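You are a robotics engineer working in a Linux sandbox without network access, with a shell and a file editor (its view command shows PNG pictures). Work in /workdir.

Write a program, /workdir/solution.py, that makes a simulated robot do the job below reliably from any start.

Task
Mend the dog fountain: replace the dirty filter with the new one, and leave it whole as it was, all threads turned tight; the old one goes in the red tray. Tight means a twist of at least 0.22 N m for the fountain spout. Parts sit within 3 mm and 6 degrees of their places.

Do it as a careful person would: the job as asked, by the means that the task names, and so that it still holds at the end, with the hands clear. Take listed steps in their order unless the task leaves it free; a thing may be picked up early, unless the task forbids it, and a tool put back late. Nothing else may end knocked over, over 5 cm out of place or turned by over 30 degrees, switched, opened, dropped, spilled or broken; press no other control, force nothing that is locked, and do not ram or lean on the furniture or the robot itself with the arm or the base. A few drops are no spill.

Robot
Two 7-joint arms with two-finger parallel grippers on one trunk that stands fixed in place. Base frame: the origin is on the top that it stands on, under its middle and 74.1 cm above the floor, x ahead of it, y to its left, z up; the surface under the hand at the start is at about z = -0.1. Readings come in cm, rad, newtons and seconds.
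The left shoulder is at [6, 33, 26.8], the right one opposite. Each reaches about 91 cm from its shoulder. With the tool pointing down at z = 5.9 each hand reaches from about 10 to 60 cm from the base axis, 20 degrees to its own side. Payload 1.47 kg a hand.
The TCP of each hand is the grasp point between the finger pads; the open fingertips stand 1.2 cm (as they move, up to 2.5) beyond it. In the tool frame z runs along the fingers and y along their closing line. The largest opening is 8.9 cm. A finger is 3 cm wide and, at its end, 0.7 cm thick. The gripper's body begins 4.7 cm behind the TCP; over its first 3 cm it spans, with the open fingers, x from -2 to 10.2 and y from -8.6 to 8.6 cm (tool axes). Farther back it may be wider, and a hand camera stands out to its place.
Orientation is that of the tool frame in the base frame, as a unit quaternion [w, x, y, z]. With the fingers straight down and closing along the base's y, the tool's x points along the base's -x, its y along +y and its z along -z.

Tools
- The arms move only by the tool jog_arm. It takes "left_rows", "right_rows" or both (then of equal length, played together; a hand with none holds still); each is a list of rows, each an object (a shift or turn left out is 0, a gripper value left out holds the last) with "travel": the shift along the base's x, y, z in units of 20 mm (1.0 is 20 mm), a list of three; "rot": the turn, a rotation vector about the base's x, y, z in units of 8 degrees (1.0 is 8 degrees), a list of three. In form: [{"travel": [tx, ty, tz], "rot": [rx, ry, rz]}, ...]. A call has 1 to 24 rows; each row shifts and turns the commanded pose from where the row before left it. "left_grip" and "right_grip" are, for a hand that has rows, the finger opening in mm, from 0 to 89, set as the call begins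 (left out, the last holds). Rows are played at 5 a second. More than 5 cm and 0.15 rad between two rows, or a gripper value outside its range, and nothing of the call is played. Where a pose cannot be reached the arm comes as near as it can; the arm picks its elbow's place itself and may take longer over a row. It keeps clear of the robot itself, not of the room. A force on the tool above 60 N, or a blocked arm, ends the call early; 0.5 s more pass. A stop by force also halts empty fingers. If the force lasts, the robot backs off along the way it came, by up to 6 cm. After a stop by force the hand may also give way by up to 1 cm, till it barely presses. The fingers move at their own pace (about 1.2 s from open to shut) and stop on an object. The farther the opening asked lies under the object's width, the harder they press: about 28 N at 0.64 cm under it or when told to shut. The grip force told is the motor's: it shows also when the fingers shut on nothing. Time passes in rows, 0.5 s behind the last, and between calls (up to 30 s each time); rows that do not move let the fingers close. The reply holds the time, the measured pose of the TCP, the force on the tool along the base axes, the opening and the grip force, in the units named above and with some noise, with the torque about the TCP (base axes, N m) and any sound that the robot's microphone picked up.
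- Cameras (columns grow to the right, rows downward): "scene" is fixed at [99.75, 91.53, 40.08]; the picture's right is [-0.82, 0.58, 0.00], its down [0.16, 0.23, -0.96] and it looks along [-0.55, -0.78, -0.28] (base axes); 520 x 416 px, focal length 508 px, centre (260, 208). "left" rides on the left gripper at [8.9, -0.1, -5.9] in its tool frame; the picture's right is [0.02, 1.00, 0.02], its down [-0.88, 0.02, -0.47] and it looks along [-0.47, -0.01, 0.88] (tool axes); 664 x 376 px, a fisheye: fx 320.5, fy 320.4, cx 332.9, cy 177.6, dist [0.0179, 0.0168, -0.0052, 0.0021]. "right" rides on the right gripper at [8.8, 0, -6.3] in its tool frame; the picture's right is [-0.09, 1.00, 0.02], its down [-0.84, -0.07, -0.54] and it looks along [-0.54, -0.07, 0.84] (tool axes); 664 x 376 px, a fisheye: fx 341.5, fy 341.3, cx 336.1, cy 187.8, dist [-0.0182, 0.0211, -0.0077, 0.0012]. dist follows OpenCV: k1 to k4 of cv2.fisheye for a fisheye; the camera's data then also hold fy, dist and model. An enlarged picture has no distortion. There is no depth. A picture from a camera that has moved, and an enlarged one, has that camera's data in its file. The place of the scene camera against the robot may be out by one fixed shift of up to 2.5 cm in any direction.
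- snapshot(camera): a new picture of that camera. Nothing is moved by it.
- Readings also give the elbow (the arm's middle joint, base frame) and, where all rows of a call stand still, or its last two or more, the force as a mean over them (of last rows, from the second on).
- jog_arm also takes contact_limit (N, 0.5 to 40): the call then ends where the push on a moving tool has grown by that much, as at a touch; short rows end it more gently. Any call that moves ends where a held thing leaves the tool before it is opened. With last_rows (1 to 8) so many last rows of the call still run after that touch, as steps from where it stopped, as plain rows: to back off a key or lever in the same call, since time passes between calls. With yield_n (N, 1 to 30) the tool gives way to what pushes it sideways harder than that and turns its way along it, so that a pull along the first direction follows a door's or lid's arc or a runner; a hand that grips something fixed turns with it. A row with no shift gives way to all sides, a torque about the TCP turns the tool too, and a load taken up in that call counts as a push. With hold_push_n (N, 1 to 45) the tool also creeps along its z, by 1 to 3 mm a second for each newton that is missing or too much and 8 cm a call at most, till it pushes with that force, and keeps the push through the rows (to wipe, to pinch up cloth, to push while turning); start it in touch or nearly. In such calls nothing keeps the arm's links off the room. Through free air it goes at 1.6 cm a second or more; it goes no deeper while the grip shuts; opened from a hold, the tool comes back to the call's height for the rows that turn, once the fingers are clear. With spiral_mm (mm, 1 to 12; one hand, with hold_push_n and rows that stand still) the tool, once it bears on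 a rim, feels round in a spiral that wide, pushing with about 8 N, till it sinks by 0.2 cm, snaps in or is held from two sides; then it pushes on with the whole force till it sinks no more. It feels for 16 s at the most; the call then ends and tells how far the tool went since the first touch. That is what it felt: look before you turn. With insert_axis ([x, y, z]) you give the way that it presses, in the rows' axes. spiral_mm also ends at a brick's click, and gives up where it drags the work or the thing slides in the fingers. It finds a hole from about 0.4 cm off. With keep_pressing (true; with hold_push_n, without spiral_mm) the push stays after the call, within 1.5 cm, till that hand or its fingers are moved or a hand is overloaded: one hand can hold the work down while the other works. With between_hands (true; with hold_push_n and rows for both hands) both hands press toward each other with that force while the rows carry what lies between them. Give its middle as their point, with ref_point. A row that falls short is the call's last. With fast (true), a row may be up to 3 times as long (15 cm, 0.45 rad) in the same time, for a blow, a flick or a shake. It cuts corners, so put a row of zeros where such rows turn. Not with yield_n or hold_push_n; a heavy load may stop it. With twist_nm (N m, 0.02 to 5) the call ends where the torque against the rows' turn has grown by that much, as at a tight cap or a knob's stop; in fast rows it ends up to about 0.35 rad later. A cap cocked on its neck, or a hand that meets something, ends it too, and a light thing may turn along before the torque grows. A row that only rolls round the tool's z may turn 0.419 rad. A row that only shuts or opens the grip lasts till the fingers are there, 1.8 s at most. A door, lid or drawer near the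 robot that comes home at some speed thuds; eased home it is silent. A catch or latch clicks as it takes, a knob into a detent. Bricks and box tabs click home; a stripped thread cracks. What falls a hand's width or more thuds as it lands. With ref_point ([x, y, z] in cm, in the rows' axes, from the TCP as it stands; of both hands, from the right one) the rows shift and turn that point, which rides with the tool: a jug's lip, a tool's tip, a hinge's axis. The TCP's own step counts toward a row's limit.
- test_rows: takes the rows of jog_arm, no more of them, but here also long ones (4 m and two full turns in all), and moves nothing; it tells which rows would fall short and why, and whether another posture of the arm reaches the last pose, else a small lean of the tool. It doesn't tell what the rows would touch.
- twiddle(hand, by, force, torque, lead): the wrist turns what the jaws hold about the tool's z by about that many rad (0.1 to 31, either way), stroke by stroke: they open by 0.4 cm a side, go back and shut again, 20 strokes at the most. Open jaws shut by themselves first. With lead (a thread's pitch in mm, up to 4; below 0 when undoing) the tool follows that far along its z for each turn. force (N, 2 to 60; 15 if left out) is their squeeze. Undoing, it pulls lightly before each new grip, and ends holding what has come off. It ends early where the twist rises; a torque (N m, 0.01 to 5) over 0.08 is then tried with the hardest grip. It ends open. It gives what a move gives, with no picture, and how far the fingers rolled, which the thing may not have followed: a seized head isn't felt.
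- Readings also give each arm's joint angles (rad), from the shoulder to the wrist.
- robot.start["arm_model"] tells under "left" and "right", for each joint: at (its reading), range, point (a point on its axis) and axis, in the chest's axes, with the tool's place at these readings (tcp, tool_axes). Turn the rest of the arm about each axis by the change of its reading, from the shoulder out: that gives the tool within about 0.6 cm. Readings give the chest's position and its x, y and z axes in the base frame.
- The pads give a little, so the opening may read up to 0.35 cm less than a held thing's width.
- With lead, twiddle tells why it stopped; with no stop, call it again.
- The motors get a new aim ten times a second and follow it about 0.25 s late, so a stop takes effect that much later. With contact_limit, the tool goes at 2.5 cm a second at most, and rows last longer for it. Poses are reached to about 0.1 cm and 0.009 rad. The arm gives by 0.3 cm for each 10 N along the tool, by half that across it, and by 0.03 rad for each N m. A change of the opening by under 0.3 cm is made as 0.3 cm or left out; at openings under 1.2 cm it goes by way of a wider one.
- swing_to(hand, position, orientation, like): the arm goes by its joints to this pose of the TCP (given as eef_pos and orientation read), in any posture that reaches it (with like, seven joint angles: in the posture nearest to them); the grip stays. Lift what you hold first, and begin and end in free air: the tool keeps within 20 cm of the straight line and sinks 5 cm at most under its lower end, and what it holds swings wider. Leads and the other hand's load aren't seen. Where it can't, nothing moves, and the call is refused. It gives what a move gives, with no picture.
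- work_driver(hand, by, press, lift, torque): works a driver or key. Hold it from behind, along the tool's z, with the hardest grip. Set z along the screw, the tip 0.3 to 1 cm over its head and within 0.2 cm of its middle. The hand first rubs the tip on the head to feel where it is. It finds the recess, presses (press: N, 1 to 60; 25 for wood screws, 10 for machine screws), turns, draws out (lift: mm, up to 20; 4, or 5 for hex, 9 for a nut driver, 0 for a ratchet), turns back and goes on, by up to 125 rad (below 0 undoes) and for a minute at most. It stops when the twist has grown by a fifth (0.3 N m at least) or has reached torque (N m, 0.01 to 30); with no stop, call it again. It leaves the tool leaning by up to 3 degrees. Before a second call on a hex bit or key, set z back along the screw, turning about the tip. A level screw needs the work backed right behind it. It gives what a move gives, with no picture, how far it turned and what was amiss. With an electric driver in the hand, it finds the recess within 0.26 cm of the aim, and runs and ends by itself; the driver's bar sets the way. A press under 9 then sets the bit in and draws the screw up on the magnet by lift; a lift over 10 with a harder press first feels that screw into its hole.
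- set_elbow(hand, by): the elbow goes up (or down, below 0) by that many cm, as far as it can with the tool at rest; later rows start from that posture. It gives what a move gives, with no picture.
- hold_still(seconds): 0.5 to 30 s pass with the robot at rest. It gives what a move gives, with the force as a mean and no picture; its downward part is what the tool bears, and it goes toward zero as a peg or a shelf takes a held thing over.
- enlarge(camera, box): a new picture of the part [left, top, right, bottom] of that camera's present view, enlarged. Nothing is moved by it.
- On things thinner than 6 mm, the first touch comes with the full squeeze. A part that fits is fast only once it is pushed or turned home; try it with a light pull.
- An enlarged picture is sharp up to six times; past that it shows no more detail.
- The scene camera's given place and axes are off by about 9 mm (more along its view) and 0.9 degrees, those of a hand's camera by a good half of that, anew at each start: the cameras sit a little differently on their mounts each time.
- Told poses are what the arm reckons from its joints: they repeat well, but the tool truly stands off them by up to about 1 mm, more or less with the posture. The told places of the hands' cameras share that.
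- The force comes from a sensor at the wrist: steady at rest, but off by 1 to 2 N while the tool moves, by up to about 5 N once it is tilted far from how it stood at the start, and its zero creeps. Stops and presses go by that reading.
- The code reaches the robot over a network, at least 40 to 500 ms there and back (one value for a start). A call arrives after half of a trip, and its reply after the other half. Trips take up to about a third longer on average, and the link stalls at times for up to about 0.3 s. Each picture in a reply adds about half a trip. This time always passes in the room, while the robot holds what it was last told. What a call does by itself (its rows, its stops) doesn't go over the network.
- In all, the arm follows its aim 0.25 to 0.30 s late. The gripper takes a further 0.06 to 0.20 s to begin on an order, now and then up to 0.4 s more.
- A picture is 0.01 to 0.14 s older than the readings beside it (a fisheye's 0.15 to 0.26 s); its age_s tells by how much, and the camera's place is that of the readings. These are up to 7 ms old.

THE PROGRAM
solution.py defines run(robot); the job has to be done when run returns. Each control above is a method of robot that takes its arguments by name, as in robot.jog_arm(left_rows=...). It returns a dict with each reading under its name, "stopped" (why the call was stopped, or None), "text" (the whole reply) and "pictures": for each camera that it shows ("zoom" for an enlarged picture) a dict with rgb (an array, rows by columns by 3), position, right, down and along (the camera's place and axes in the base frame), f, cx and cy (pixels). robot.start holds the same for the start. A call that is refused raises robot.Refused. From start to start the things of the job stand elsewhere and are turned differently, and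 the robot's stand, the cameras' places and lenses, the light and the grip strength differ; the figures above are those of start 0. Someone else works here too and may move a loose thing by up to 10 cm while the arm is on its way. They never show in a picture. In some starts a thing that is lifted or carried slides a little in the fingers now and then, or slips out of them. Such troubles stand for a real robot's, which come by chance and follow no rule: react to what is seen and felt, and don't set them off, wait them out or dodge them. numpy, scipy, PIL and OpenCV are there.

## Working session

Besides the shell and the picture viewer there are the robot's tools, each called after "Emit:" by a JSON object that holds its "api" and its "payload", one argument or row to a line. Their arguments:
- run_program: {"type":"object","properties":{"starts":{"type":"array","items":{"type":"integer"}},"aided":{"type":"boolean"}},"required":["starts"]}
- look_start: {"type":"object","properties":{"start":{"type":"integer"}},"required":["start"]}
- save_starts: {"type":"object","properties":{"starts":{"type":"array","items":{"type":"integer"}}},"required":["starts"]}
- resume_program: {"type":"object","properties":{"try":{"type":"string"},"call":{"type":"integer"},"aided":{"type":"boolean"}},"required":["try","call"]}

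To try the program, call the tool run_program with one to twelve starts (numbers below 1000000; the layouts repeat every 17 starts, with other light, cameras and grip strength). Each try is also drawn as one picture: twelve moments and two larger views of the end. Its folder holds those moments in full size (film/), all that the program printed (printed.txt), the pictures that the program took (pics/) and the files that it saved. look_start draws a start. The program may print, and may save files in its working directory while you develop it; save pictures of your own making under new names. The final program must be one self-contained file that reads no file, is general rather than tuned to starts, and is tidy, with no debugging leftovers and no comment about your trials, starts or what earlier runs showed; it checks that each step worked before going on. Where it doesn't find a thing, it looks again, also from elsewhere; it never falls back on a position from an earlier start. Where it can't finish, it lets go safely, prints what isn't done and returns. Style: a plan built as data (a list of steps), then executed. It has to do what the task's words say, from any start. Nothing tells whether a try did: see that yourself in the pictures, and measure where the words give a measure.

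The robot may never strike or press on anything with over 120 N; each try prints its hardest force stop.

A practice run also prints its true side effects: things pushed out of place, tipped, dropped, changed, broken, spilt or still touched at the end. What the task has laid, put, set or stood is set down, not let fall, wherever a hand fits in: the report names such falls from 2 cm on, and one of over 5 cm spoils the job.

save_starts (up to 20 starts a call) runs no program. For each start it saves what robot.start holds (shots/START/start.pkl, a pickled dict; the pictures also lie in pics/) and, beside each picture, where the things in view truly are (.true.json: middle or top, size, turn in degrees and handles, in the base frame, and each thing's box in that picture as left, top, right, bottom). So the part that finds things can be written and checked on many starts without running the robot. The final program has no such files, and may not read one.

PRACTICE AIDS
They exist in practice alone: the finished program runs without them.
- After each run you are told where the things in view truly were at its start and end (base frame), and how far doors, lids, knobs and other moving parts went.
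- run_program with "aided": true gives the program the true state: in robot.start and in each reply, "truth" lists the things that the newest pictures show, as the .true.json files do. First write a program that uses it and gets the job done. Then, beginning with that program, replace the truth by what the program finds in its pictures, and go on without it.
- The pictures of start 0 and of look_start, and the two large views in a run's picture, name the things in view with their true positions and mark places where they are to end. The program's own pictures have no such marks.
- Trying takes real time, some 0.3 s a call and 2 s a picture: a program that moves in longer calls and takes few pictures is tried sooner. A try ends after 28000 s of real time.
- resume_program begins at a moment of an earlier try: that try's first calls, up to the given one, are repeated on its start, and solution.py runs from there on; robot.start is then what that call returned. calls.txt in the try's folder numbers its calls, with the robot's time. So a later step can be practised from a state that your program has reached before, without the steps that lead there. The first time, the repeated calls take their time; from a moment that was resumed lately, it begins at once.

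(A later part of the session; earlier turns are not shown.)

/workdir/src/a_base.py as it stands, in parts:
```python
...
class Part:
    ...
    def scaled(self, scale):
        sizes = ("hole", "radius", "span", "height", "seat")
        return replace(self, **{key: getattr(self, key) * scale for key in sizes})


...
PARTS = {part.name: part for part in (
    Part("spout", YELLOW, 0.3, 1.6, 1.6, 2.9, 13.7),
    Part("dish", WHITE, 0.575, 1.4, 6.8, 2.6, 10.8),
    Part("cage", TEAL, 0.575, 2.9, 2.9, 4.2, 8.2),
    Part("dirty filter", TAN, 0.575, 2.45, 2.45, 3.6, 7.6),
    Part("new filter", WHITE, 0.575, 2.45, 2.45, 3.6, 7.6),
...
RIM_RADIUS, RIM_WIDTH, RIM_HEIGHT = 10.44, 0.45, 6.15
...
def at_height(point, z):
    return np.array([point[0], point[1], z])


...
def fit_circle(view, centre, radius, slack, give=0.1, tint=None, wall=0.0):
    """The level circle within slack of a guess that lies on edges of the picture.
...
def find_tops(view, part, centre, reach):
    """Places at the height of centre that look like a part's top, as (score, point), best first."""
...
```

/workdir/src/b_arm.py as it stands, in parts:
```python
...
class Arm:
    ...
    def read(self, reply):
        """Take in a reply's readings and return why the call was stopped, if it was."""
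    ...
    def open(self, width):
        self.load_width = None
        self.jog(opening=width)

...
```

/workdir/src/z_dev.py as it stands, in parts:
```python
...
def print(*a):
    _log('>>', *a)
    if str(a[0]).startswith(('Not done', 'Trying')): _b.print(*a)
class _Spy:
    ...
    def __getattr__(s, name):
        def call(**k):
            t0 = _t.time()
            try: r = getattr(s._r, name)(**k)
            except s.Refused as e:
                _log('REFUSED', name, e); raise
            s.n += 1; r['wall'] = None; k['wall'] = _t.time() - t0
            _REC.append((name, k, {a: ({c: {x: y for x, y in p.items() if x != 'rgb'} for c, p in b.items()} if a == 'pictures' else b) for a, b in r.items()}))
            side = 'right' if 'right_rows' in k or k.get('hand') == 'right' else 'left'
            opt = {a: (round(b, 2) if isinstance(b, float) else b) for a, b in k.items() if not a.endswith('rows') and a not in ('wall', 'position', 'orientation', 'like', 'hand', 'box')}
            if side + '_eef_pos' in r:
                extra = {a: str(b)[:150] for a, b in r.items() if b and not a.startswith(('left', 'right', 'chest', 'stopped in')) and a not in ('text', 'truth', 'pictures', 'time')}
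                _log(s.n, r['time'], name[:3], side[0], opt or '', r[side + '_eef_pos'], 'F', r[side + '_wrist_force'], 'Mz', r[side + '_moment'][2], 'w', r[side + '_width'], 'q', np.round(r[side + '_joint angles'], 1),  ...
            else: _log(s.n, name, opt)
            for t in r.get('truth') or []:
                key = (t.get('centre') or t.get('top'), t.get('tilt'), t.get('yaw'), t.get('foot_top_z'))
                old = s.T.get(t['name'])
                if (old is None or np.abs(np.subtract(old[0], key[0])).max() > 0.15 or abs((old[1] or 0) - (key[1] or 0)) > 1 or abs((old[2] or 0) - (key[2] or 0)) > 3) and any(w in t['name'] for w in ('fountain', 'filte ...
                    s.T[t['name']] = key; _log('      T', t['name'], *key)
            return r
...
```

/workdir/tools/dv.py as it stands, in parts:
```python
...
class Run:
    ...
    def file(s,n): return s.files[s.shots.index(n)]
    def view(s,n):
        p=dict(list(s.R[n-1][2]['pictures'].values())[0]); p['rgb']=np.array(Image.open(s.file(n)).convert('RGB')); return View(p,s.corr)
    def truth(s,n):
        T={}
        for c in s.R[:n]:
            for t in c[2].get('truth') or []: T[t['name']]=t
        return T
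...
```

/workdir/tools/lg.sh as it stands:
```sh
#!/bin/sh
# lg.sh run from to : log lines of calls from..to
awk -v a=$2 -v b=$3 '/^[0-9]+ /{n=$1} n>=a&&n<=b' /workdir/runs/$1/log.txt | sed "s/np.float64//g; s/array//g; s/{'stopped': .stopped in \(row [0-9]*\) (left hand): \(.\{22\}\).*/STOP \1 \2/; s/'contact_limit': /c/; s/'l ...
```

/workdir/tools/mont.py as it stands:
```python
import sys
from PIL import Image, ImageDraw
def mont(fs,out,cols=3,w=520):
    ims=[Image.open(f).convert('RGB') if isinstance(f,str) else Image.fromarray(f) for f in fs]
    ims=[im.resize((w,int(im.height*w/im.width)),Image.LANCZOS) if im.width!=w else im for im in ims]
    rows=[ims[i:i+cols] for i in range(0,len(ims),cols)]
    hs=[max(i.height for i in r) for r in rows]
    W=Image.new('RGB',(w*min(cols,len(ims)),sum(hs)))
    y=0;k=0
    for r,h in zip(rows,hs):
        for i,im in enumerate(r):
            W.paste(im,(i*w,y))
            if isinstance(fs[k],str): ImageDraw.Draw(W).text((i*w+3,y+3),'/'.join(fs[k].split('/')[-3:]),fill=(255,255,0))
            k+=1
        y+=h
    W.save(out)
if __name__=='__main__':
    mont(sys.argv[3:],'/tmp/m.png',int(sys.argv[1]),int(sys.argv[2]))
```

```bash
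cd /workdir && grep -n "60 N\|force on the tool above\|too hard\|blocked" runs/021_start43/log.txt | cut -c1-330; grep -c . runs/021_start43/log.txt; grep "stopped" runs/021_start43/log.txt | grep -v "as much as was asked" | cut -c1-330; cat runs/021_start42/log.txt | cut -c1-150 | head -40
```

```text
408:225 413.8 jog l {'contact_limit': 6} [48.83, 14.84, 12.73] F [-0.4, 0.0, -1.3] Mz 0.0 w 2.92 q [ 0.3  0.1  0.1  2.2 -0.   0.8  0. ] {'stopped': 'stopped in row 3 (left hand): the force on the tool passed its limit at 60 N (the readings are from after the stop); the commanded pose is now the mea', 'stops so far': '1, the hard
412:226 431.4 jog l {'hold_push_n': 12, 'spiral_mm': 6, 'insert_axis': [0, 0, -1]} [48.18, 15.07, 11.79] F [-3.0, -6.0, 8.8] Mz 0.0 w 2.92 q [ 0.3  0.1  0.1  2.3 -0.   0.8  0. ] {'the left tool went since the first touch': '[-0.66, 0.24, -0.18]', 'stops so far': '1, the hardest at 60 N'}
418:227 432.6 jog l {'contact_limit': 6} [48.16, 15.07, 11.79] F [-0.2, -0.4, 1.1] Mz 0.01 w 2.92 q [ 0.3  0.1  0.1  2.3 -0.   0.8  0. ] {'stopped': "stopped in row 3 (left hand): the force on the tool changed by as much as was asked; the commanded pose now lies on the row's line, as far along as th", 'stops so far': '1, the har
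420:228 434.8 jog l {'contact_limit': 14} [48.23, 15.05, 11.78] F [-0.1, -0.5, 0.9] Mz 0.0 w 2.92 q [ 0.3  0.1  0.1  2.3 -0.   0.8  0. ] {'stopped': "stopped in row 7 (left hand): the force on the tool changed by as much as was asked; the commanded pose now lies on the row's line, as far along as th", 'stops so far': '1, the har
423:229 436.2 jog l {'left_grip': 45.2} [48.22, 15.05, 11.77] F [-0.2, -0.2, 0.6] Mz 0.0 w 4.49 q [ 0.3  0.1  0.1  2.3 -0.   0.8  0. ] {'stops so far': '1, the hardest at 60 N'}
424:230 437.8 jog l  [48.11, 15.13, 18.74] F [-0.2, -0.4, 0.3] Mz -0.01 w 4.49 q [ 0.3 -0.   0.1  2.2 -0.   1.  -0. ] {'stops so far': '1, the hardest at 60 N'}
427:231 439.3 jog l  [48.08, 15.13, 23.54] F [0.0, -0.2, 0.6] Mz -0.01 w 4.49 q [ 0.3 -0.1  0.1  2.1  0.   1.1 -0. ] {'stops so far': '1, the hardest at 60 N'}
428:232 442.2 jog l  [72.68, 18.47, 25.63] F [-0.3, -0.4, 0.7] Mz -0.01 w 4.49 q [ 0.2  0.6  0.   1.1 -0.   1.2 -0. ] {'stops so far': '1, the hardest at 60 N'}
430:234 444.7 jog l {'left_grip': 56.37} [69.19, 18.27, 10.12] F [0.2, -0.5, 0.7] Mz -0.01 w 5.59 q [ 0.2  0.7  0.   1.3 -0.   1.1  0. ] {'stops so far': '1, the hardest at 60 N'}
432:236 448.5 jog l {'contact_limit': 5} [69.11, 18.25, 3.16] F [0.2, -0.5, 0.5] Mz 0.0 w 5.59 q [ 0.2  0.8  0.   1.4 -0.   0.9  0. ] {'stops so far': '1, the hardest at 60 N'}
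433:237 449.8 jog l  [68.98, 18.22, 3.15] F [-0.2, -0.7, 0.6] Mz 0.0 w 5.59 q [ 0.2  0.8  0.   1.4 -0.   0.9  0. ] {'stops so far': '1, the hardest at 60 N'}
437:239 451.6 jog l {'left_grip': 0.0} [68.99, 18.23, 3.15] F [0.1, -0.7, 0.6] Mz 0.0 w 3.4 q [ 0.2  0.8  0.   1.4 -0.   0.9  0. ] {'stops so far': '1, the hardest at 60 N'}
440:241 453.1 jog l  [69.01, 18.31, 5.16] F [-0.2, -0.2, 0.4] Mz -0.01 w 3.4 q [ 0.2  0.8  0.   1.4 -0.   0.9  0. ] {'stops so far': '1, the hardest at 60 N'}
442:242 454.8 jog l  [69.03, 18.28, 13.13] F [-0.4, -0.4, 0.3] Mz 0.0 w 3.4 q [ 0.2  0.7  0.   1.3 -0.   1.1  0. ] {'stops so far': '1, the hardest at 60 N'}
446:243 456.7 jog l  [69.02, 18.32, 23.56] F [-0.1, -0.3, -0.2] Mz -0.01 w 3.4 q [ 0.2  0.6  0.   1.1 -0.   1.4  0. ] {'stops so far': '1, the hardest at 60 N'}
448:244 459.2 jog l  [51.71, 13.86, 29.32] F [0.0, -0.1, 0.7] Mz -0.01 w 3.4 q [ 0.3  0.1  0.1  1.8 -0.   1.3  0. ] {'stops so far': '1, the hardest at 60 N'}
452:246 461.0 jog l  [48.19, 15.03, 23.54] F [-0.1, -0.7, 0.2] Mz 0.0 w 3.4 q [ 0.3 -0.   0.1  2.1  0.   1.1 -0. ] {'stops so far': '1, the hardest at 60 N'}
454:247 462.1 jog l  [48.23, 15.04, 18.06] F [-0.6, -0.6, 0.3] Mz 0.0 w 3.4 q [ 0.3  0.   0.1  2.2 -0.   1.   0. ] {'stops so far': '1, the hardest at 60 N'}
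456:248 463.4 jog l  [48.21, 15.05, 18.03] F [-0.4, -0.3, 0.2] Mz 0.01 w 3.4 q [ 0.3  0.   0.1  2.2 -0.   1.  -0. ] {'stops so far': '1, the hardest at 60 N'}
459:250 465.6 jog l {'contact_limit': 6} [48.13, 15.03, 16.8] F [-0.4, -0.2, 0.4] Mz 0.0 w 3.4 q [ 0.3  0.   0.1  2.2 -0.   0.9  0. ] {'stopped': "stopped in row 7 (left hand): the force on the tool changed by as much as was asked; the commanded pose now lies on the row's line, as far along as th", 'stops so far': '1, the hardes
462:251 466.8 jog l {'contact_limit': 6} [48.13, 15.02, 16.78] F [-0.3, -0.3, 0.7] Mz -0.01 w 3.4 q [ 0.3  0.   0.1  2.2 -0.   0.9  0. ] {'stopped': "stopped in row 3 (left hand): the force on the tool changed by as much as was asked; the commanded pose now lies on the row's line, as far along as th", 'stops so far': '1, the har
464:252 484.9 jog l {'hold_push_n': 12, 'spiral_mm': 6, 'insert_axis': [0, 0, -1]} [47.44, 14.95, 15.4] F [2.1, -7.0, 8.1] Mz -0.02 w 3.4 q [ 0.3  0.   0.1  2.2 -0.   0.9  0. ] {'the left tool went since the first touch': '[-0.67, -0.09, -0.02]', 'stops so far': '1, the hardest at 60 N'}
471:253 486.1 jog l {'contact_limit': 6} [47.43, 14.95, 15.4] F [-0.9, -0.7, 1.0] Mz 0.01 w 3.4 q [ 0.3  0.   0.1  2.2 -0.   0.9  0. ] {'stopped': "stopped in row 3 (left hand): the force on the tool changed by as much as was asked; the commanded pose now lies on the row's line, as far along as th", 'stops so far': '1, the harde
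474:254 487.3 jog l {'left_grip': 50.0} [47.43, 14.95, 15.4] F [0.1, -0.5, 0.6] Mz -0.01 w 4.99 q [ 0.3  0.   0.1  2.2 -0.   0.9  0. ] {'stops so far': '1, the hardest at 60 N'}
475:255 489.0 jog l  [47.33, 15.0, 22.38] F [0.1, -0.6, 0.3] Mz 0.0 w 4.99 q [ 0.3 -0.1  0.1  2.1  0.   1.1 -0. ] {'stops so far': '1, the hardest at 60 N'}
479:256 490.3 jog l  [47.34, 14.96, 23.56] F [-0.1, -0.4, 0.4] Mz 0.0 w 4.99 q [ 0.3 -0.1  0.1  2.1  0.   1.1 -0. ] {'stops so far': '1, the hardest at 60 N'}
480:257 492.0 jog l  [51.14, 14.29, 29.39] F [-0.4, -0.3, 0.8] Mz -0.01 w 4.99 q [ 0.3  0.   0.1  1.8 -0.   1.3 -0. ] {'stops so far': '1, the hardest at 60 N'}
483:259 494.8 jog r {'right_grip': 25.0} [35.36, 0.81, 35.45] F [0.0, 0.0, 0.2] Mz -0.01 w 2.52 q [ 0.6 -0.3  0.2  2.1  0.1  1.1  1.5] {'stops so far': '1, the hardest at 60 N'}
484:260 497.1 jog r  [38.42, 4.36, 18.09] F [-0.3, -0.3, 0.2] Mz -0.01 w 2.52 q [ 0.6 -0.   0.3  2.3  0.   0.6  1.6] {'stops so far': '1, the hardest at 60 N'}
486:261 498.4 jog l  [50.44, 13.99, 29.35] F [0.2, -0.6, 0.6] Mz 0.0 w 4.99 q [ 0.3  0.   0.1  1.8  0.   1.3 -0. ] {'stops so far': '1, the hardest at 60 N'}
489:263 500.3 jog r  [39.63, 5.72, 11.35] F [-0.1, -0.2, 0.2] Mz -0.01 w 2.52 q [ 0.6  0.2  0.3  2.3 -0.1  0.4  1.6] {'stops so far': '1, the hardest at 60 N'}
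490:264 503.1 jog r {'contact_limit': 5} [40.34, 6.55, 7.14] F [0.0, -0.2, 0.5] Mz 0.0 w 2.52 q [ 0.6  0.3  0.2  2.3 -0.2  0.3  1.7] {'stops so far': '1, the hardest at 60 N'}
491:265 504.8 jog r {'right_grip': 0.0} [40.4, 6.49, 7.13] F [1.8, -1.1, 1.3] Mz -0.22 w 0.89 q [ 0.6  0.3  0.2  2.3 -0.2  0.3  1.7] {'stops so far': '1, the hardest at 60 N'}
494:266 506.1 jog l  [50.52, 14.1, 29.36] F [0.0, -0.8, 0.6] Mz 0.0 w 4.99 q [ 0.3  0.   0.1  1.8  0.   1.3 -0. ] {'stops so far': '1, the hardest at 60 N'}
502:268 510.8 jog l  [47.4, 15.0, 23.62] F [0.0, -0.6, 0.4] Mz -0.01 w 4.99 q [ 0.3 -0.1  0.2  2.1  0.   1.1  2.3] {'stops so far': '1, the hardest at 60 N'}
503:269 512.3 jog l {'left_grip': 46.37} [47.34, 14.94, 19.16] F [-0.1, -0.6, 0.8] Mz 0.0 w 4.6 q [ 0.3 -0.   0.2  2.2  0.   1.   2.3] {'stops so far': '1, the hardest at 60 N'}
504:270 515.0 jog l {'contact_limit': 5} [47.42, 14.95, 15.29] F [0.1, -0.4, 1.1] Mz 0.01 w 4.6 q [ 0.3  0.   0.2  2.2 -0.   0.9  2.3] {'stops so far': '1, the hardest at 60 N'}
505:271 516.2 jog l  [47.43, 14.94, 15.32] F [-0.3, -0.4, 0.9] Mz 0.01 w 4.6 q [ 0.3  0.   0.2  2.2 -0.   0.9  2.3] {'stops so far': '1, the hardest at 60 N'}
506:272 517.9 jog l {'left_grip': 0.0} [47.31, 14.89, 15.31] F [-3.0, -1.1, 1.4] Mz -0.02 w 3.44 q [ 0.3  0.   0.2  2.2 -0.   0.9  2.3] {'stops so far': '1, the hardest at 60 N'}
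507:273 521.5 jog l {'twist_nm': 0.28} [47.25, 15.03, 15.25] F [-5.3, 1.5, 4.3] Mz 0.02 w 3.44 q [ 0.2  0.   0.2  2.2 -0.   0.9  0.2] {'stops so far': '1, the hardest at 60 N'}
509:274 523.3 jog l {'left_grip': 46.37} [47.25, 15.03, 15.24] F [-0.4, -0.6, 0.3] Mz 0.0 w 4.63 q [ 0.2  0.   0.2  2.2 -0.   0.9  0.2] {'stops so far': '1, the hardest at 60 N'}
510:275 525.8 jog l  [47.5, 14.83, 15.08] F [-0.2, -0.8, 0.4] Mz -0.01 w 4.63 q [ 0.3  0.   0.2  2.2 -0.   0.9  2.3] {'stops so far': '1, the hardest at 60 N'}
511:276 527.4 jog l {'left_grip': 0.0} [47.37, 14.76, 15.09] F [-4.5, -1.2, 2.3] Mz -0.01 w 3.4 q [ 0.3  0.   0.2  2.2 -0.   0.9  2.3] {'stops so far': '1, the hardest at 60 N'}
512:277 531.1 jog l {'twist_nm': 0.28} [47.3, 15.02, 15.02] F [-7.4, 2.6, 5.8] Mz 0.04 w 3.4 q [ 0.2  0.   0.2  2.2 -0.   0.9  0.2] {'stops so far': '1, the hardest at 60 N'}
518:278 532.8 jog l {'left_grip': 46.37} [47.28, 15.03, 15.01] F [0.1, -0.5, 0.4] Mz 0.0 w 4.6 q [ 0.2  0.   0.2  2.2 -0.   0.9  0.2] {'stops so far': '1, the hardest at 60 N'}
519:279 535.3 jog l  [47.56, 14.77, 15.04] F [0.0, -0.7, 0.6] Mz -0.02 w 4.6 q [ 0.3  0.   0.2  2.2 -0.   0.9  2.3] {'stops so far': '1, the hardest at 60 N'}
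525:280 537.0 jog l {'left_grip': 0.0} [47.5, 14.71, 15.05] F [-3.0, -0.9, 1.3] Mz -0.03 w 3.4 q [ 0.3  0.   0.2  2.2 -0.   0.9  2.3] {'stops so far': '1, the hardest at 60 N'}
526:281 540.7 jog l {'twist_nm': 0.28} [47.37, 14.96, 14.93] F [-7.7, 2.8, 4.7] Mz 0.02 w 3.4 q [ 0.2  0.   0.2  2.2 -0.   0.9  0.2] {'stops so far': '1, the hardest at 60 N'}
532:282 542.4 jog l {'left_grip': 46.37} [47.35, 14.97, 14.92] F [0.2, -0.4, 0.9] Mz 0.0 w 4.6 q [ 0.2  0.   0.2  2.2 -0.   0.9  0.2] {'stops so far': '1, the hardest at 60 N'}
538:283 544.9 jog l  [47.61, 14.77, 15.08] F [0.0, 0.0, 0.7] Mz 0.0 w 4.6 q [ 0.3  0.   0.2  2.2 -0.   0.9  2.3] {'stops so far': '1, the hardest at 60 N'}
539:284 546.4 jog l {'left_grip': 0.0} [47.48, 14.71, 15.09] F [-2.7, -0.9, 2.3] Mz -0.01 w 3.4 q [ 0.3  0.   0.2  2.2 -0.   0.9  2.3] {'stops so far': '1, the hardest at 60 N'}
540:285 550.0 jog l {'twist_nm': 0.28} [47.36, 14.96, 15.0] F [-8.4, 2.9, 6.3] Mz 0.04 w 3.4 q [ 0.2  0.   0.2  2.2 -0.   0.9  0.2] {'stops so far': '1, the hardest at 60 N'}
542:286 551.7 jog l {'left_grip': 46.37} [47.35, 14.97, 14.99] F [-0.2, -0.6, 0.7] Mz 0.0 w 4.6 q [ 0.2  0.   0.2  2.2 -0.   0.9  0.2] {'stops so far': '1, the hardest at 60 N'}
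543:287 554.2 jog l  [47.59, 14.82, 14.9] F [0.1, -0.6, 0.6] Mz 0.0 w 4.6 q [ 0.3  0.1  0.2  2.2 -0.   0.9  2.3] {'stops so far': '1, the hardest at 60 N'}
548:288 555.9 jog l {'left_grip': 0.0} [47.43, 14.74, 14.91] F [-4.5, -0.5, 2.2] Mz 0.01 w 3.4 q [ 0.3  0.1  0.2  2.2 -0.   0.9  2.3] {'stops so far': '1, the hardest at 60 N'}
549:289 559.6 jog l {'twist_nm': 0.28} [47.34, 14.95, 14.85] F [-8.2, 3.5, 6.1] Mz 0.03 w 3.4 q [ 0.2  0.   0.2  2.2 -0.   0.9  0.2] {'stops so far': '1, the hardest at 60 N'}
554:290 561.3 jog l {'left_grip': 46.37} [47.31, 14.96, 14.84] F [-0.2, -0.6, 0.5] Mz 0.0 w 4.6 q [ 0.2  0.   0.2  2.2 -0.   0.9  0.2] {'stops so far': '1, the hardest at 60 N'}
555:291 563.8 jog l  [47.66, 14.82, 14.82] F [-0.1, -0.9, 0.4] Mz -0.01 w 4.6 q [ 0.3  0.1  0.2  2.2 -0.   0.9  2.3] {'stops so far': '1, the hardest at 60 N'}
560:292 565.5 jog l {'left_grip': 0.0} [47.45, 14.69, 14.84] F [-6.0, -0.4, 2.9] Mz 0.0 w 3.4 q [ 0.3  0.1  0.2  2.2 -0.   0.9  2.3] {'stops so far': '1, the hardest at 60 N'}
561:293 569.1 jog l {'twist_nm': 0.28} [47.4, 14.93, 14.78] F [-9.1, 2.8, 6.2] Mz 0.03 w 3.4 q [ 0.2  0.   0.2  2.2 -0.   0.9  0.2] {'stops so far': '1, the hardest at 60 N'}
567:294 571.3 jog l {'left_grip': 46.37} [47.35, 14.93, 14.79] F [-0.3, -0.5, 0.6] Mz -0.01 w 4.68 q [ 0.2  0.   0.2  2.2 -0.   0.9  0.2] {'stops so far': '1, the hardest at 60 N'}
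573:295 574.0 jog l  [47.63, 14.8, 14.72] F [-0.3, -0.6, 0.3] Mz -0.01 w 4.68 q [ 0.3  0.1  0.2  2.2 -0.   0.9  2.3] {'stops so far': '1, the hardest at 60 N'}
579:296 575.6 jog l {'left_grip': 0.0} [47.41, 14.74, 14.74] F [-7.2, 0.1, 3.4] Mz -0.02 w 3.4 q [ 0.3  0.1  0.2  2.2 -0.   0.9  2.3] {'stops so far': '1, the hardest at 60 N'}
580:297 579.5 jog l {'twist_nm': 0.28} [47.4, 14.91, 14.67] F [-9.6, 3.0, 6.8] Mz 0.02 w 3.4 q [ 0.2  0.   0.2  2.2 -0.   0.9  0.2] {'stops so far': '1, the hardest at 60 N'}
586:298 581.2 jog l {'left_grip': 46.37} [47.36, 14.91, 14.67] F [-0.3, -0.4, 0.5] Mz 0.0 w 4.68 q [ 0.2  0.   0.2  2.2 -0.   0.9  0.2] {'stops so far': '1, the hardest at 60 N'}
592:299 583.6 jog l  [47.65, 14.91, 14.75] F [-0.1, -0.7, 0.9] Mz 0.0 w 4.68 q [ 0.3  0.1  0.2  2.2 -0.   0.9  2.3] {'stops so far': '1, the hardest at 60 N'}
593:300 585.3 jog l {'left_grip': 0.0} [47.39, 14.79, 14.8] F [-6.6, -0.9, 4.2] Mz 0.0 w 3.4 q [ 0.3  0.1  0.2  2.2 -0.   0.9  2.3] {'stops so far': '1, the hardest at 60 N'}
594:301 589.0 jog l {'twist_nm': 0.28} [47.4, 14.96, 14.72] F [-9.2, 1.0, 5.6] Mz 0.03 w 3.4 q [ 0.2  0.   0.2  2.2 -0.   0.9  0.2] {'stops so far': '1, the hardest at 60 N'}
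600:302 590.9 jog l {'left_grip': 46.37} [47.35, 14.96, 14.72] F [-0.1, -0.7, 0.5] Mz 0.0 w 4.6 q [ 0.2  0.   0.2  2.2 -0.   0.9  0.2] {'stops so far': '1, the hardest at 60 N'}
606:303 593.4 jog l  [47.63, 14.92, 14.58] F [-0.3, -0.4, 0.6] Mz 0.0 w 4.6 q [ 0.3  0.1  0.2  2.2 -0.   0.9  2.3] {'stops so far': '1, the hardest at 60 N'}
607:304 594.9 jog l {'left_grip': 0.0} [47.39, 14.8, 14.58] F [-7.3, -0.5, 4.0] Mz -0.01 w 3.4 q [ 0.3  0.1  0.2  2.2 -0.   0.9  2.3] {'stops so far': '1, the hardest at 60 N'}
608:305 596.6 jog l {'twist_nm': 0.28} [47.38, 14.86, 14.6] F [-2.6, 1.5, 1.6] Mz -0.31 w 3.4 q [ 0.2  0.   0.2  2.2 -0.   0.9  1.8] {'stopped': 'stopped in row 6 (left hand): the torque grew by the amount asked; the commanded pose is now the measured one', 'stops so far': '1, the hardest at 60 N'}
610:306 597.9 jog l {'left_grip': 46.37} [47.37, 14.77, 14.58] F [-0.2, -0.6, 0.7] Mz 0.0 w 4.56 q [ 0.2  0.1  0.2  2.2 -0.   0.9  1.8] {'stops so far': '1, the hardest at 60 N'}
611:307 599.4 jog l  [47.35, 14.95, 14.73] F [-0.2, -0.8, 0.9] Mz 0.01 w 4.56 q [ 0.3  0.   0.2  2.2 -0.   0.9  2.3] {'stops so far': '1, the hardest at 60 N'}
612:308 601.1 jog l {'left_grip': 0.0} [47.35, 14.96, 14.73] F [-0.5, -0.4, 2.4] Mz 0.08 w 3.4 q [ 0.3  0.   0.2  2.2 -0.   0.9  2.3] {'stops so far': '1, the hardest at 60 N'}
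613:309 602.2 jog l {'twist_nm': 0.42} [47.32, 14.94, 14.73] F [-1.0, 0.0, 1.2] Mz -0.54 w 3.4 q [ 0.3  0.   0.2  2.2 -0.   0.9  2.3] {'stopped': 'stopped in row 3 (left hand): the torque grew by the amount asked; the commanded pose is now the measured one', 'stops so far': '1, the hardest at 60 N'}
614:310 603.5 jog l {'left_grip': 46.37} [47.32, 14.94, 14.72] F [-0.1, -0.7, 0.4] Mz 0.01 w 4.56 q [ 0.3  0.   0.2  2.2 -0.   0.9  2.3] {'stops so far': '1, the hardest at 60 N'}
615:311 604.8 jog l  [47.4, 14.94, 14.72] F [0.0, -0.6, 0.8] Mz 0.0 w 4.56 q [ 0.3  0.   0.2  2.2 -0.   0.9  2.3] {'stops so far': '1, the hardest at 60 N'}
616:312 606.2 jog l {'left_grip': 0.0} [47.34, 14.92, 14.74] F [-1.8, -1.0, 1.5] Mz -0.04 w 3.4 q [ 0.3  0.   0.2  2.2 -0.   0.9  2.3] {'stops so far': '1, the hardest at 60 N'}
617:313 607.3 jog l {'twist_nm': 0.3} [47.39, 14.92, 14.74] F [-0.8, -1.6, 0.7] Mz -0.51 w 3.4 q [ 0.3  0.   0.2  2.2 -0.   0.9  2.3] {'stopped': 'stopped in row 3 (left hand): the torque grew by the amount asked; the commanded pose is now the measured one', 'stops so far': '1, the hardest at 60 N'}
618:314 608.6 jog l {'left_grip': 46.37} [47.39, 14.92, 14.73] F [-0.2, -0.6, 0.5] Mz 0.0 w 4.6 q [ 0.3  0.   0.2  2.2 -0.   0.9  2.3] {'stops so far': '1, the hardest at 60 N'}
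620:315 609.9 jog l  [47.39, 14.92, 14.73] F [-0.1, -0.8, 0.5] Mz 0.0 w 4.6 q [ 0.3  0.   0.2  2.2 -0.   0.9  2.3] {'stops so far': '1, the hardest at 60 N'}
622:317 612.1 jog l  [47.37, 14.95, 28.74] F [-0.5, -1.0, 0.5] Mz 0.0 w 4.6 q [ 0.2 -0.1  0.2  2.   0.   1.3  2.3] {'stops so far': '1, the hardest at 60 N'}
625:319 616.8 jog l  [47.39, 14.95, 33.65] F [-0.1, -0.5, 0.9] Mz 0.0 w 4.6 q [ 0.3 -0.1  0.1  1.8  0.   1.4 -0. ] {'stops so far': '1, the hardest at 60 N'}
627:320 618.1 jog r {'right_grip': 25.0} [40.39, 6.64, 7.06] F [-0.5, -0.1, -0.1] Mz -0.01 w 2.48 q [ 0.6  0.3  0.2  2.2 -0.2  0.4  1.7] {'stops so far': '1, the hardest at 60 N'}
628:321 621.4 jog r  [35.67, 1.64, 37.21] F [-0.2, -0.2, 0.1] Mz 0.0 w 2.48 q [ 0.6 -0.3  0.2  2.   0.1  1.2  1.6] {'stops so far': '1, the hardest at 60 N'}
629:322 622.8 swi r  [31.99, -16.99, 42.97] F [-0.4, 0.0, 0.6] Mz -0.02 w 2.48 q [ 0.5 -0.7  0.   2.2  0.   1.5  1.5] {'stops so far': '1, the hardest at 60 N'}
629
225 413.8 jog l {'contact_limit': 6} [48.83, 14.84, 12.73] F [-0.4, 0.0, -1.3] Mz 0.0 w 2.92 q [ 0.3  0.1  0.1  2.2 -0.   0.8  0. ] {'stopped': 'stopped in row 3 (left hand): the force on the tool passed its limit at 60 N (the readings are from after the stop); the commanded pose is now the mea', 'stops so far': '1, the hardest 
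305 596.6 jog l {'twist_nm': 0.28} [47.38, 14.86, 14.6] F [-2.6, 1.5, 1.6] Mz -0.31 w 3.4 q [ 0.2  0.   0.2  2.2 -0.   0.9  1.8] {'stopped': 'stopped in row 6 (left hand): the torque grew by the amount asked; the commanded pose is now the measured one', 'stops so far': '1, the hardest at 60 N'}
309 602.2 jog l {'twist_nm': 0.42} [47.32, 14.94, 14.73] F [-1.0, 0.0, 1.2] Mz -0.54 w 3.4 q [ 0.3  0.   0.2  2.2 -0.   0.9  2.3] {'stopped': 'stopped in row 3 (left hand): the torque grew by the amount asked; the commanded pose is now the measured one', 'stops so far': '1, the hardest at 60 N'}
313 607.3 jog l {'twist_nm': 0.3} [47.39, 14.92, 14.74] F [-0.8, -1.6, 0.7] Mz -0.51 w 3.4 q [ 0.3  0.   0.2  2.2 -0.   0.9  2.3] {'stopped': 'stopped in row 3 (left hand): the torque grew by the amount asked; the commanded pose is now the measured one', 'stops so far': '1, the hardest at 60 N'}
== raise_hands
1 1.7 jog r  [46.25, -2.73, 42.97] F [-0.2, -0.2, -0.2] Mz 0.0 w 8.88 q [ 0.4  0.2  0.3  1.3 -0.   1.7 -2.5] 
      T fountain bowl [47.4, 16.2, 5.4] 0 -163.0 [-0.6, 11.4]
      T new filter [89.8, 10.8, 1.5] 0 -14.0 [-0.2, 3.1]
      T filter cage [47.4, 16.2, 5.1] 0 -163.0 [3.1, 7.1]
      T drinking dish [47.4, 16.2, 8.3] 0 -163.0 [7.1, 9.5]
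      T fountain spout [47.4, 16.2, 10.8] 0 -163.0 [9.5, 12.2]
      T dirty filter [47.4, 16.2, 4.8] 0 -163.0 [3.1, 6.5]
      T fountain scrap [21.4, 5.8, -0.2] None 154.0 None
      T dog fountain leaflet [55.6, -10.4, 12.7] 0 -179.0 [-0.6, 25.9]
      T red tray [21.4, 5.8, 1.2] 0 154.0 [-0.6, 3.0]
2 7.2 swi r  [31.99, -16.98, 42.99] F [0.2, 0.3, 0.1] Mz -0.03 w 8.88 q [ 0.5 -0.7  0.   2.2  0.   1.5  1.5] 
3 9.3 jog l  [43.95, 30.24, 38.07] F [-0.6, 0.2, 0.3] Mz 0.0 w 8.88 q [ 1.5 -0.7 -0.9  1.9 -0.6  1.7 -2.5] 
4 13.1 swi l  [46.75, 22.61, 38.0] F [0.3, -0.5, 0.5] Mz 0.02 w 8.88 q [ 0.2 -0.3  0.   2.  -0.   1.3  0. ] 
== find_fountain
5 14.6 jog l  [46.58, 22.65, 38.03] F [-0.2, -0.1, 0.2] Mz 0.01 w 8.88 q [ 0.2 -0.4  0.   2.  -0.   1.3  0. ] 
6 snapshot {'camera': 'left'}
7 18.2 jog l  [71.91, 16.09, 33.92] F [0.0, -0.4, 0.2] Mz 0.04 w 8.88 q [ 0.2  0.3  0.   1.6 -0.   0.7  0. ] 
      T green parts tray [95.3, 11.7, 0.0] 0 172.0 [-0.6, 0.5]
8 snapshot {'camera': 'left'}
9 21.9 jog l  [49.23, 7.97, 36.03] F [0.0, -0.2, 0.2] Mz 0.0 w 8.88 q [ 0.4  0.1  0.2  1.6 -0.   1.5 -0.3] 
10 24.8 jog l  [28.27, 10.0, 35.97] F [-0.3, -0.3, 0.5] Mz 0.01 w 8.88 q [ 0.5 -0.5  0.2  2.1  0.1  1.5 -0.1] 
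11 snapshot {'camera': 'left'}
12 28.0 jog l  [45.44, 18.59, 38.04] F [-0.3, -0.1, 0.1] Mz 0.01 w 8.88 q [ 0.1 -0.4  0.2  2.1 -0.   1.2  0.5] 
13 30.9 jog l  [57.77, 38.19, 38.03] F [0.1, -0.3, 0.3] Mz 0.02 w 8.88 q [-0.  -0.1 -0.1  1.8 -0.   1.1  0. ] 
14 snapshot {'camera': 'left'}
>> Not done: find_fountain [] the fountain is nowhere to be seen
15 snapshot {'camera': 'left'}
== find_fountain
16 34.7 jog l  [46.66, 22.58, 38.02] F [0.0, -0.2, 0.0] Mz 0.01 w 8.88 q [ 0.1 -0.4  0.1  2.   0.   1.3 -0. ] 
17 snapshot {'camera': 'left'}
  == gauge
18 37.4 jog l  [43.1, 18.47, 29.69] F [0.1, -0.3, 0.4] Mz 0.03 w 8.88 q [ 0.2 -0.5  0.1  2.5  0.1  0.9 -0.1] 
19 enlarge {'camera': 'left'}
20 snapshot {'camera': 'left'}
21 41.1 jog l  [47.63, 16.59, 20.74] F [-0.2, -0.2, 0.4] Mz 0.0 w 8.88 q [ 0.4 -0.   0.   2.2  0.   1.  -1.1] 
22 enlarge {'camera': 'left'}
   foot [0. 0. 0.] scale 1.000 corr [0.0, 0.0, 0.0, 0.0, 0.0, 0.0]
>> Not done: find_fountain [] the spout is no longer where it was seen
23 snapshot {'camera': 'left'}
```

```bash
cd /workdir && sed -i "s/not a.startswith(('left', 'right', 'chest', 'stopped in'))/not a.startswith(('left', 'right', 'chest', 'stopped in', 'stops so'))/" src/z_dev.py && tools/lg.sh 021_start43 210 256 | sed "s/{'stops so far.*//" | cut -c1-150
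```

```text
210 391.6 jog l {c5} [27.5 25.88 3.54] F [-0.2 -0.8 0.6] w 5.16 
211 392.9 jog l  [27.57 25.92 3.62] F [-0.4 -0.3 0.5] w 5.16 
212 enlarge {'camera': 'left'}
>> pick dish tilt 0.0 [27.5  25.93  2.69] [27.39 25.97  2.69] [27.6  25.9   2.86] 0.00412219795884697
  == grasp dish
213 394.7 jog l {g0.0} [27.52 25.94 3.6] F [-0.6 0.3 0.7] w 2.92 
214 enlarge {'camera': 'left'}
>> held [ 0.15 -0.05  0.74] Circle(centre=([27.68 25.93  2.86]) radius=(0.601602450588387) support=(1.0))
215 396.2 jog l  [27.57 25.95 5.65] F [-0.3 -0.2 -1.5] w 2.92 
      T drinking dish [27.6 25.9 3.4] 0 179.0 [2.0 4.8]
216 397.9 jog l  [27.57 25.97 13.65] F [-0.6 -0.2 -1.7] w 2.92 
      T drinking dish [27.6 25.9 11.4] 0 179.0 [10.0 12.8]
== put_on_stem dish
  == find_bowl
217 400.0 jog l  [27.52 25.99 27.86] F [-0.1 -0.6 -1.5] w 2.92 
      T drinking dish [27.5 26.0 25.6] 0 179.0 [24.2 27.0]
218 403.1 jog l  [51.75 13.92 29.32] F [-0.6 0.0 -1.0] w 2.92 
      T drinking dish [51.8 14.0 26.9] 0 173.0 [25.4 28.3]
219 snapshot {'camera': 'left'}
   foot [48.82 14.77 -0.09] scale 1.074 corr 
220 404.8 jog l  [48.7 14.8 27.81] F [-0.3 -0.5 -1.5] w 2.92 
      T drinking dish [48.7 14.8 25.4] 0 173.0 [23.9 26.8]
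221 406.2 jog l  [48.68 14.77 18.2] F [-0.2 -0.6 -1.3] w 2.92 
      T drinking dish [48.8 14.8 15.7] 0 173.0 [14.3 17.2]
222 407.5 jog l  [48.64 14.79 18.19] F [0.1 -0.8 -1.4] w 2.92 
223 enlarge {'camera': 'left'}
>> before [ 0.47 -0.05  0.74] Circle(centre=([49.09 14.65 17.45]) radius=(0.5786127981137619) support=(1.0))
224 412.6 jog l {c6} [48.63 14.81 12.72] F [0.4 -0.3 -1.1] w 2.92 STOP row 21 the force on the tool 
      T drinking dish [48.7 14.8 10.2] 0 173.0 [8.8 11.7]
>> short dish 0.4734058826987866
225 413.8 jog l {c6} [48.83 14.84 12.73] F [-0.4 0.0 -1.3] w 2.92 STOP row 3 the force on the tool 
      T filter cage [48.9 15.0 6.6] 0 139.0 [4.3 8.8]
      T drinking dish [48.9 14.9 10.7] 0 172.0 [9.2 12.1]
>> short dish 0.48308615459479576
226 431.4 jog l {'hold_push_n': 12 'spiral_mm': 6 'insert_axis': [0 0 -1]} [48.18 15.07 11.79] F [-3.0 -6.0 8.8] w 2.92 {'the left tool went since the
      T fountain bowl [48.2 15.0 6.9] 0 147.0 [0.0 13.8]
      T new filter [48.3 15.0 6.2] 1 174.0 [4.3 8.2]
      T filter cage [48.3 15.1 6.5] 0 149.0 [4.3 8.8]
      T drinking dish [48.2 15.1 10.2] 0 172.0 [8.8 11.6]
>> spiral None
227 432.6 jog l {c6} [48.16 15.07 11.79] F [-0.2 -0.4 1.1] w 2.92 STOP row 3 the force on the tool 
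>> short dish -0.45466706470086926
228 434.8 jog l {c14} [48.23 15.05 11.78] F [-0.1 -0.5 0.9] w 2.92 STOP row 7 the force on the tool 
>> pushed dish -0.4646670647008708
  == let_go
229 436.2 jog l {g45.2} [48.22 15.05 11.77] F [-0.2 -0.2 0.6] w 4.49 
230 437.8 jog l  [48.11 15.13 18.74] F [-0.2 -0.4 0.3] w 4.49 
== pick_up spout
  == find_part spout
231 439.3 jog l  [48.08 15.13 23.54] F [0.0 -0.2 0.6] w 4.49 
232 442.2 jog l  [72.68 18.47 25.63] F [-0.3 -0.4 0.7] w 4.49 
233 snapshot {'camera': 'left'}
234 444.7 jog l {g56.37} [69.19 18.27 10.12] F [0.2 -0.5 0.7] w 5.59 
235 enlarge {'camera': 'left'}
236 448.5 jog l {c5} [69.11 18.25 3.16] F [0.2 -0.5 0.5] w 5.59 
237 449.8 jog l  [68.98 18.22 3.15] F [-0.2 -0.7 0.6] w 5.59 
238 enlarge {'camera': 'left'}
>> pick spout tilt 0.0 [69.02 18.28  2.94] [69.05 18.28  2.94] [69.   18.29  2.91] 0.0003721024798932254
  == grasp spout
239 451.6 jog l {g0.0} [68.99 18.23 3.15] F [0.1 -0.7 0.6] w 3.4 
240 enlarge {'camera': 'left'}
>> held [ 0.01 -0.01  0.24] Circle(centre=([69.   18.23  2.91]) radius=(0.3224190104809845) support=(1.0))
241 453.1 jog l  [69.01 18.31 5.16] F [-0.2 -0.2 0.4] w 3.4 
      T fountain spout [69.2 18.3 3.5] 0 8.0 [2.0 5.1]
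242 454.8 jog l  [69.03 18.28 13.13] F [-0.4 -0.4 0.3] w 3.4 
      T fountain spout [69.2 18.3 11.5] 0 8.0 [9.9 13.1]
== put_on_stem spout
  == find_bowl
243 456.7 jog l  [69.02 18.32 23.56] F [-0.1 -0.3 -0.2] w 3.4 
      T fountain spout [69.2 18.3 22.0] 0 8.0 [20.4 23.5]
244 459.2 jog l  [51.71 13.86 29.32] F [0.0 -0.1 0.7] w 3.4 
      T fountain spout [51.8 13.9 27.7] 1 -2.0 [26.1 29.3]
245 snapshot {'camera': 'left'}
   foot [48.21 15.03 -0.09] scale 1.074 corr 
246 461.0 jog l  [48.19 15.03 23.54] F [-0.1 -0.7 0.2] w 3.4 
      T fountain spout [48.3 15.1 21.9] 0 -3.0 [20.3 23.5]
247 462.1 jog l  [48.23 15.04 18.06] F [-0.6 -0.6 0.3] w 3.4 
      T fountain spout [48.4 15.0 16.4] 0 -2.0 [14.9 18.0]
248 463.4 jog l  [48.21 15.05 18.03] F [-0.4 -0.3 0.2] w 3.4 
249 enlarge {'camera': 'left'}
>> before [-0.03  0.    0.24] Circle(centre=([48.18 15.06 17.79]) radius=(0.3248905443894379) support=(1.0))
250 465.6 jog l {c6} [48.13 15.03 16.8] F [-0.4 -0.2 0.4] w 3.4 STOP row 7 the force on the tool 
      T fountain spout [48.3 15.0 15.2] 1 -3.0 [13.6 16.8]
>> short spout 1.9319609880794708
251 466.8 jog l {c6} [48.13 15.02 16.78] F [-0.3 -0.3 0.7] w 3.4 STOP row 3 the force on the tool 
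>> short spout 1.9119609880794712
252 484.9 jog l {'hold_push_n': 12 'spiral_mm': 6 'insert_axis': [0 0 -1]} [47.44 14.95 15.4] F [2.1 -7.0 8.1] w 3.4 {'the left tool went since the fi
      T fountain bowl [47.6 14.9 6.9] 0 144.0 [0.0 13.8]
      T new filter [47.7 14.9 6.2] 1 171.0 [4.3 8.2]
      T filter cage [47.7 14.9 6.6] 0 147.0 [4.3 8.8]
      T drinking dish [47.7 14.9 10.2] 0 169.0 [8.8 11.6]
      T fountain spout [47.6 14.9 13.8] 0 -6.0 [12.2 15.4]
>> spiral None
253 486.1 jog l {c6} [47.43 14.95 15.4] F [-0.9 -0.7 1.0] w 3.4 STOP row 3 the force on the tool 
>> short spout 0.5321083685558037
  == let_go
254 487.3 jog l {g50.0} [47.43 14.95 15.4] F [0.1 -0.5 0.6] w 4.99 
255 489.0 jog l  [47.33 15.0 22.38] F [0.1 -0.6 0.3] w 4.99 
== steady_bowl
  == free_bowl
  == find_bowl
256 490.3 jog l  [47.34 14.96 23.56] F [-0.1 -0.4 0.4] w 4.99 
```

```bash
cd /workdir && cat > /tmp/a.py <<'E'
exec(open('/workdir/tools/dv.py').read())
r=Run('021_start40'); q=Run('021_start42')
mont([r.file(231),q.file(6),q.file(19),q.file(22)],'/tmp/m.png',2,660)
sp=PARTS['spout'].scaled(r.scale); T=r.truth(231)['fountain spout']; print(T['centre'],T['foot_top_z'])
top=np.array([*T['centre'][:2],T['foot_top_z'][1]])
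print(find_tops(r.view(231),sp,top,16))
top=np.array([47.4,16.2,13.7]); sp=PARTS['spout']
for n in (6,17,19,22):
    v=q.view(n); f=find_tops(v,sp,top,3); print(n,f)
    if f: print(fit_circle(v,f[0][1],sp.hole,0.25,give=.15,tint=(.5,.5,0)), fit_circle(v, at_height(f[0][1], RIM_HEIGHT), RIM_RADIUS, 1.6, give=0.14, wall=RIM_WIDTH))
E
python3 /tmp/a.py
```

```text
[66.6, 7.0, 1.5] [-0.1, 3.0]
[(np.float32(16.902813), array([66.8,  6.9,  3. ]))]
6 []
17 [(np.float32(19.28661), array([47.7, 16.6, 13.7]))]
Circle(centre=array([47.62, 16.58, 13.7 ]), radius=np.float64(0.21675), support=np.float64(1.0)) Circle(centre=array([47.45, 16.49,  6.15]), radius=np.float64(9.124454677746428), support=np.float64(1.0))
19 [(np.float32(93.35656), array([47.4, 16. , 13.7]))]
Circle(centre=array([47.38, 16.04, 13.7 ]), radius=np.float64(0.24332123256836763), support=np.float64(1.0)) Circle(centre=array([45.92, 14.05,  6.15]), radius=np.float64(8.57482857142857), support=0.0)
22 []
```

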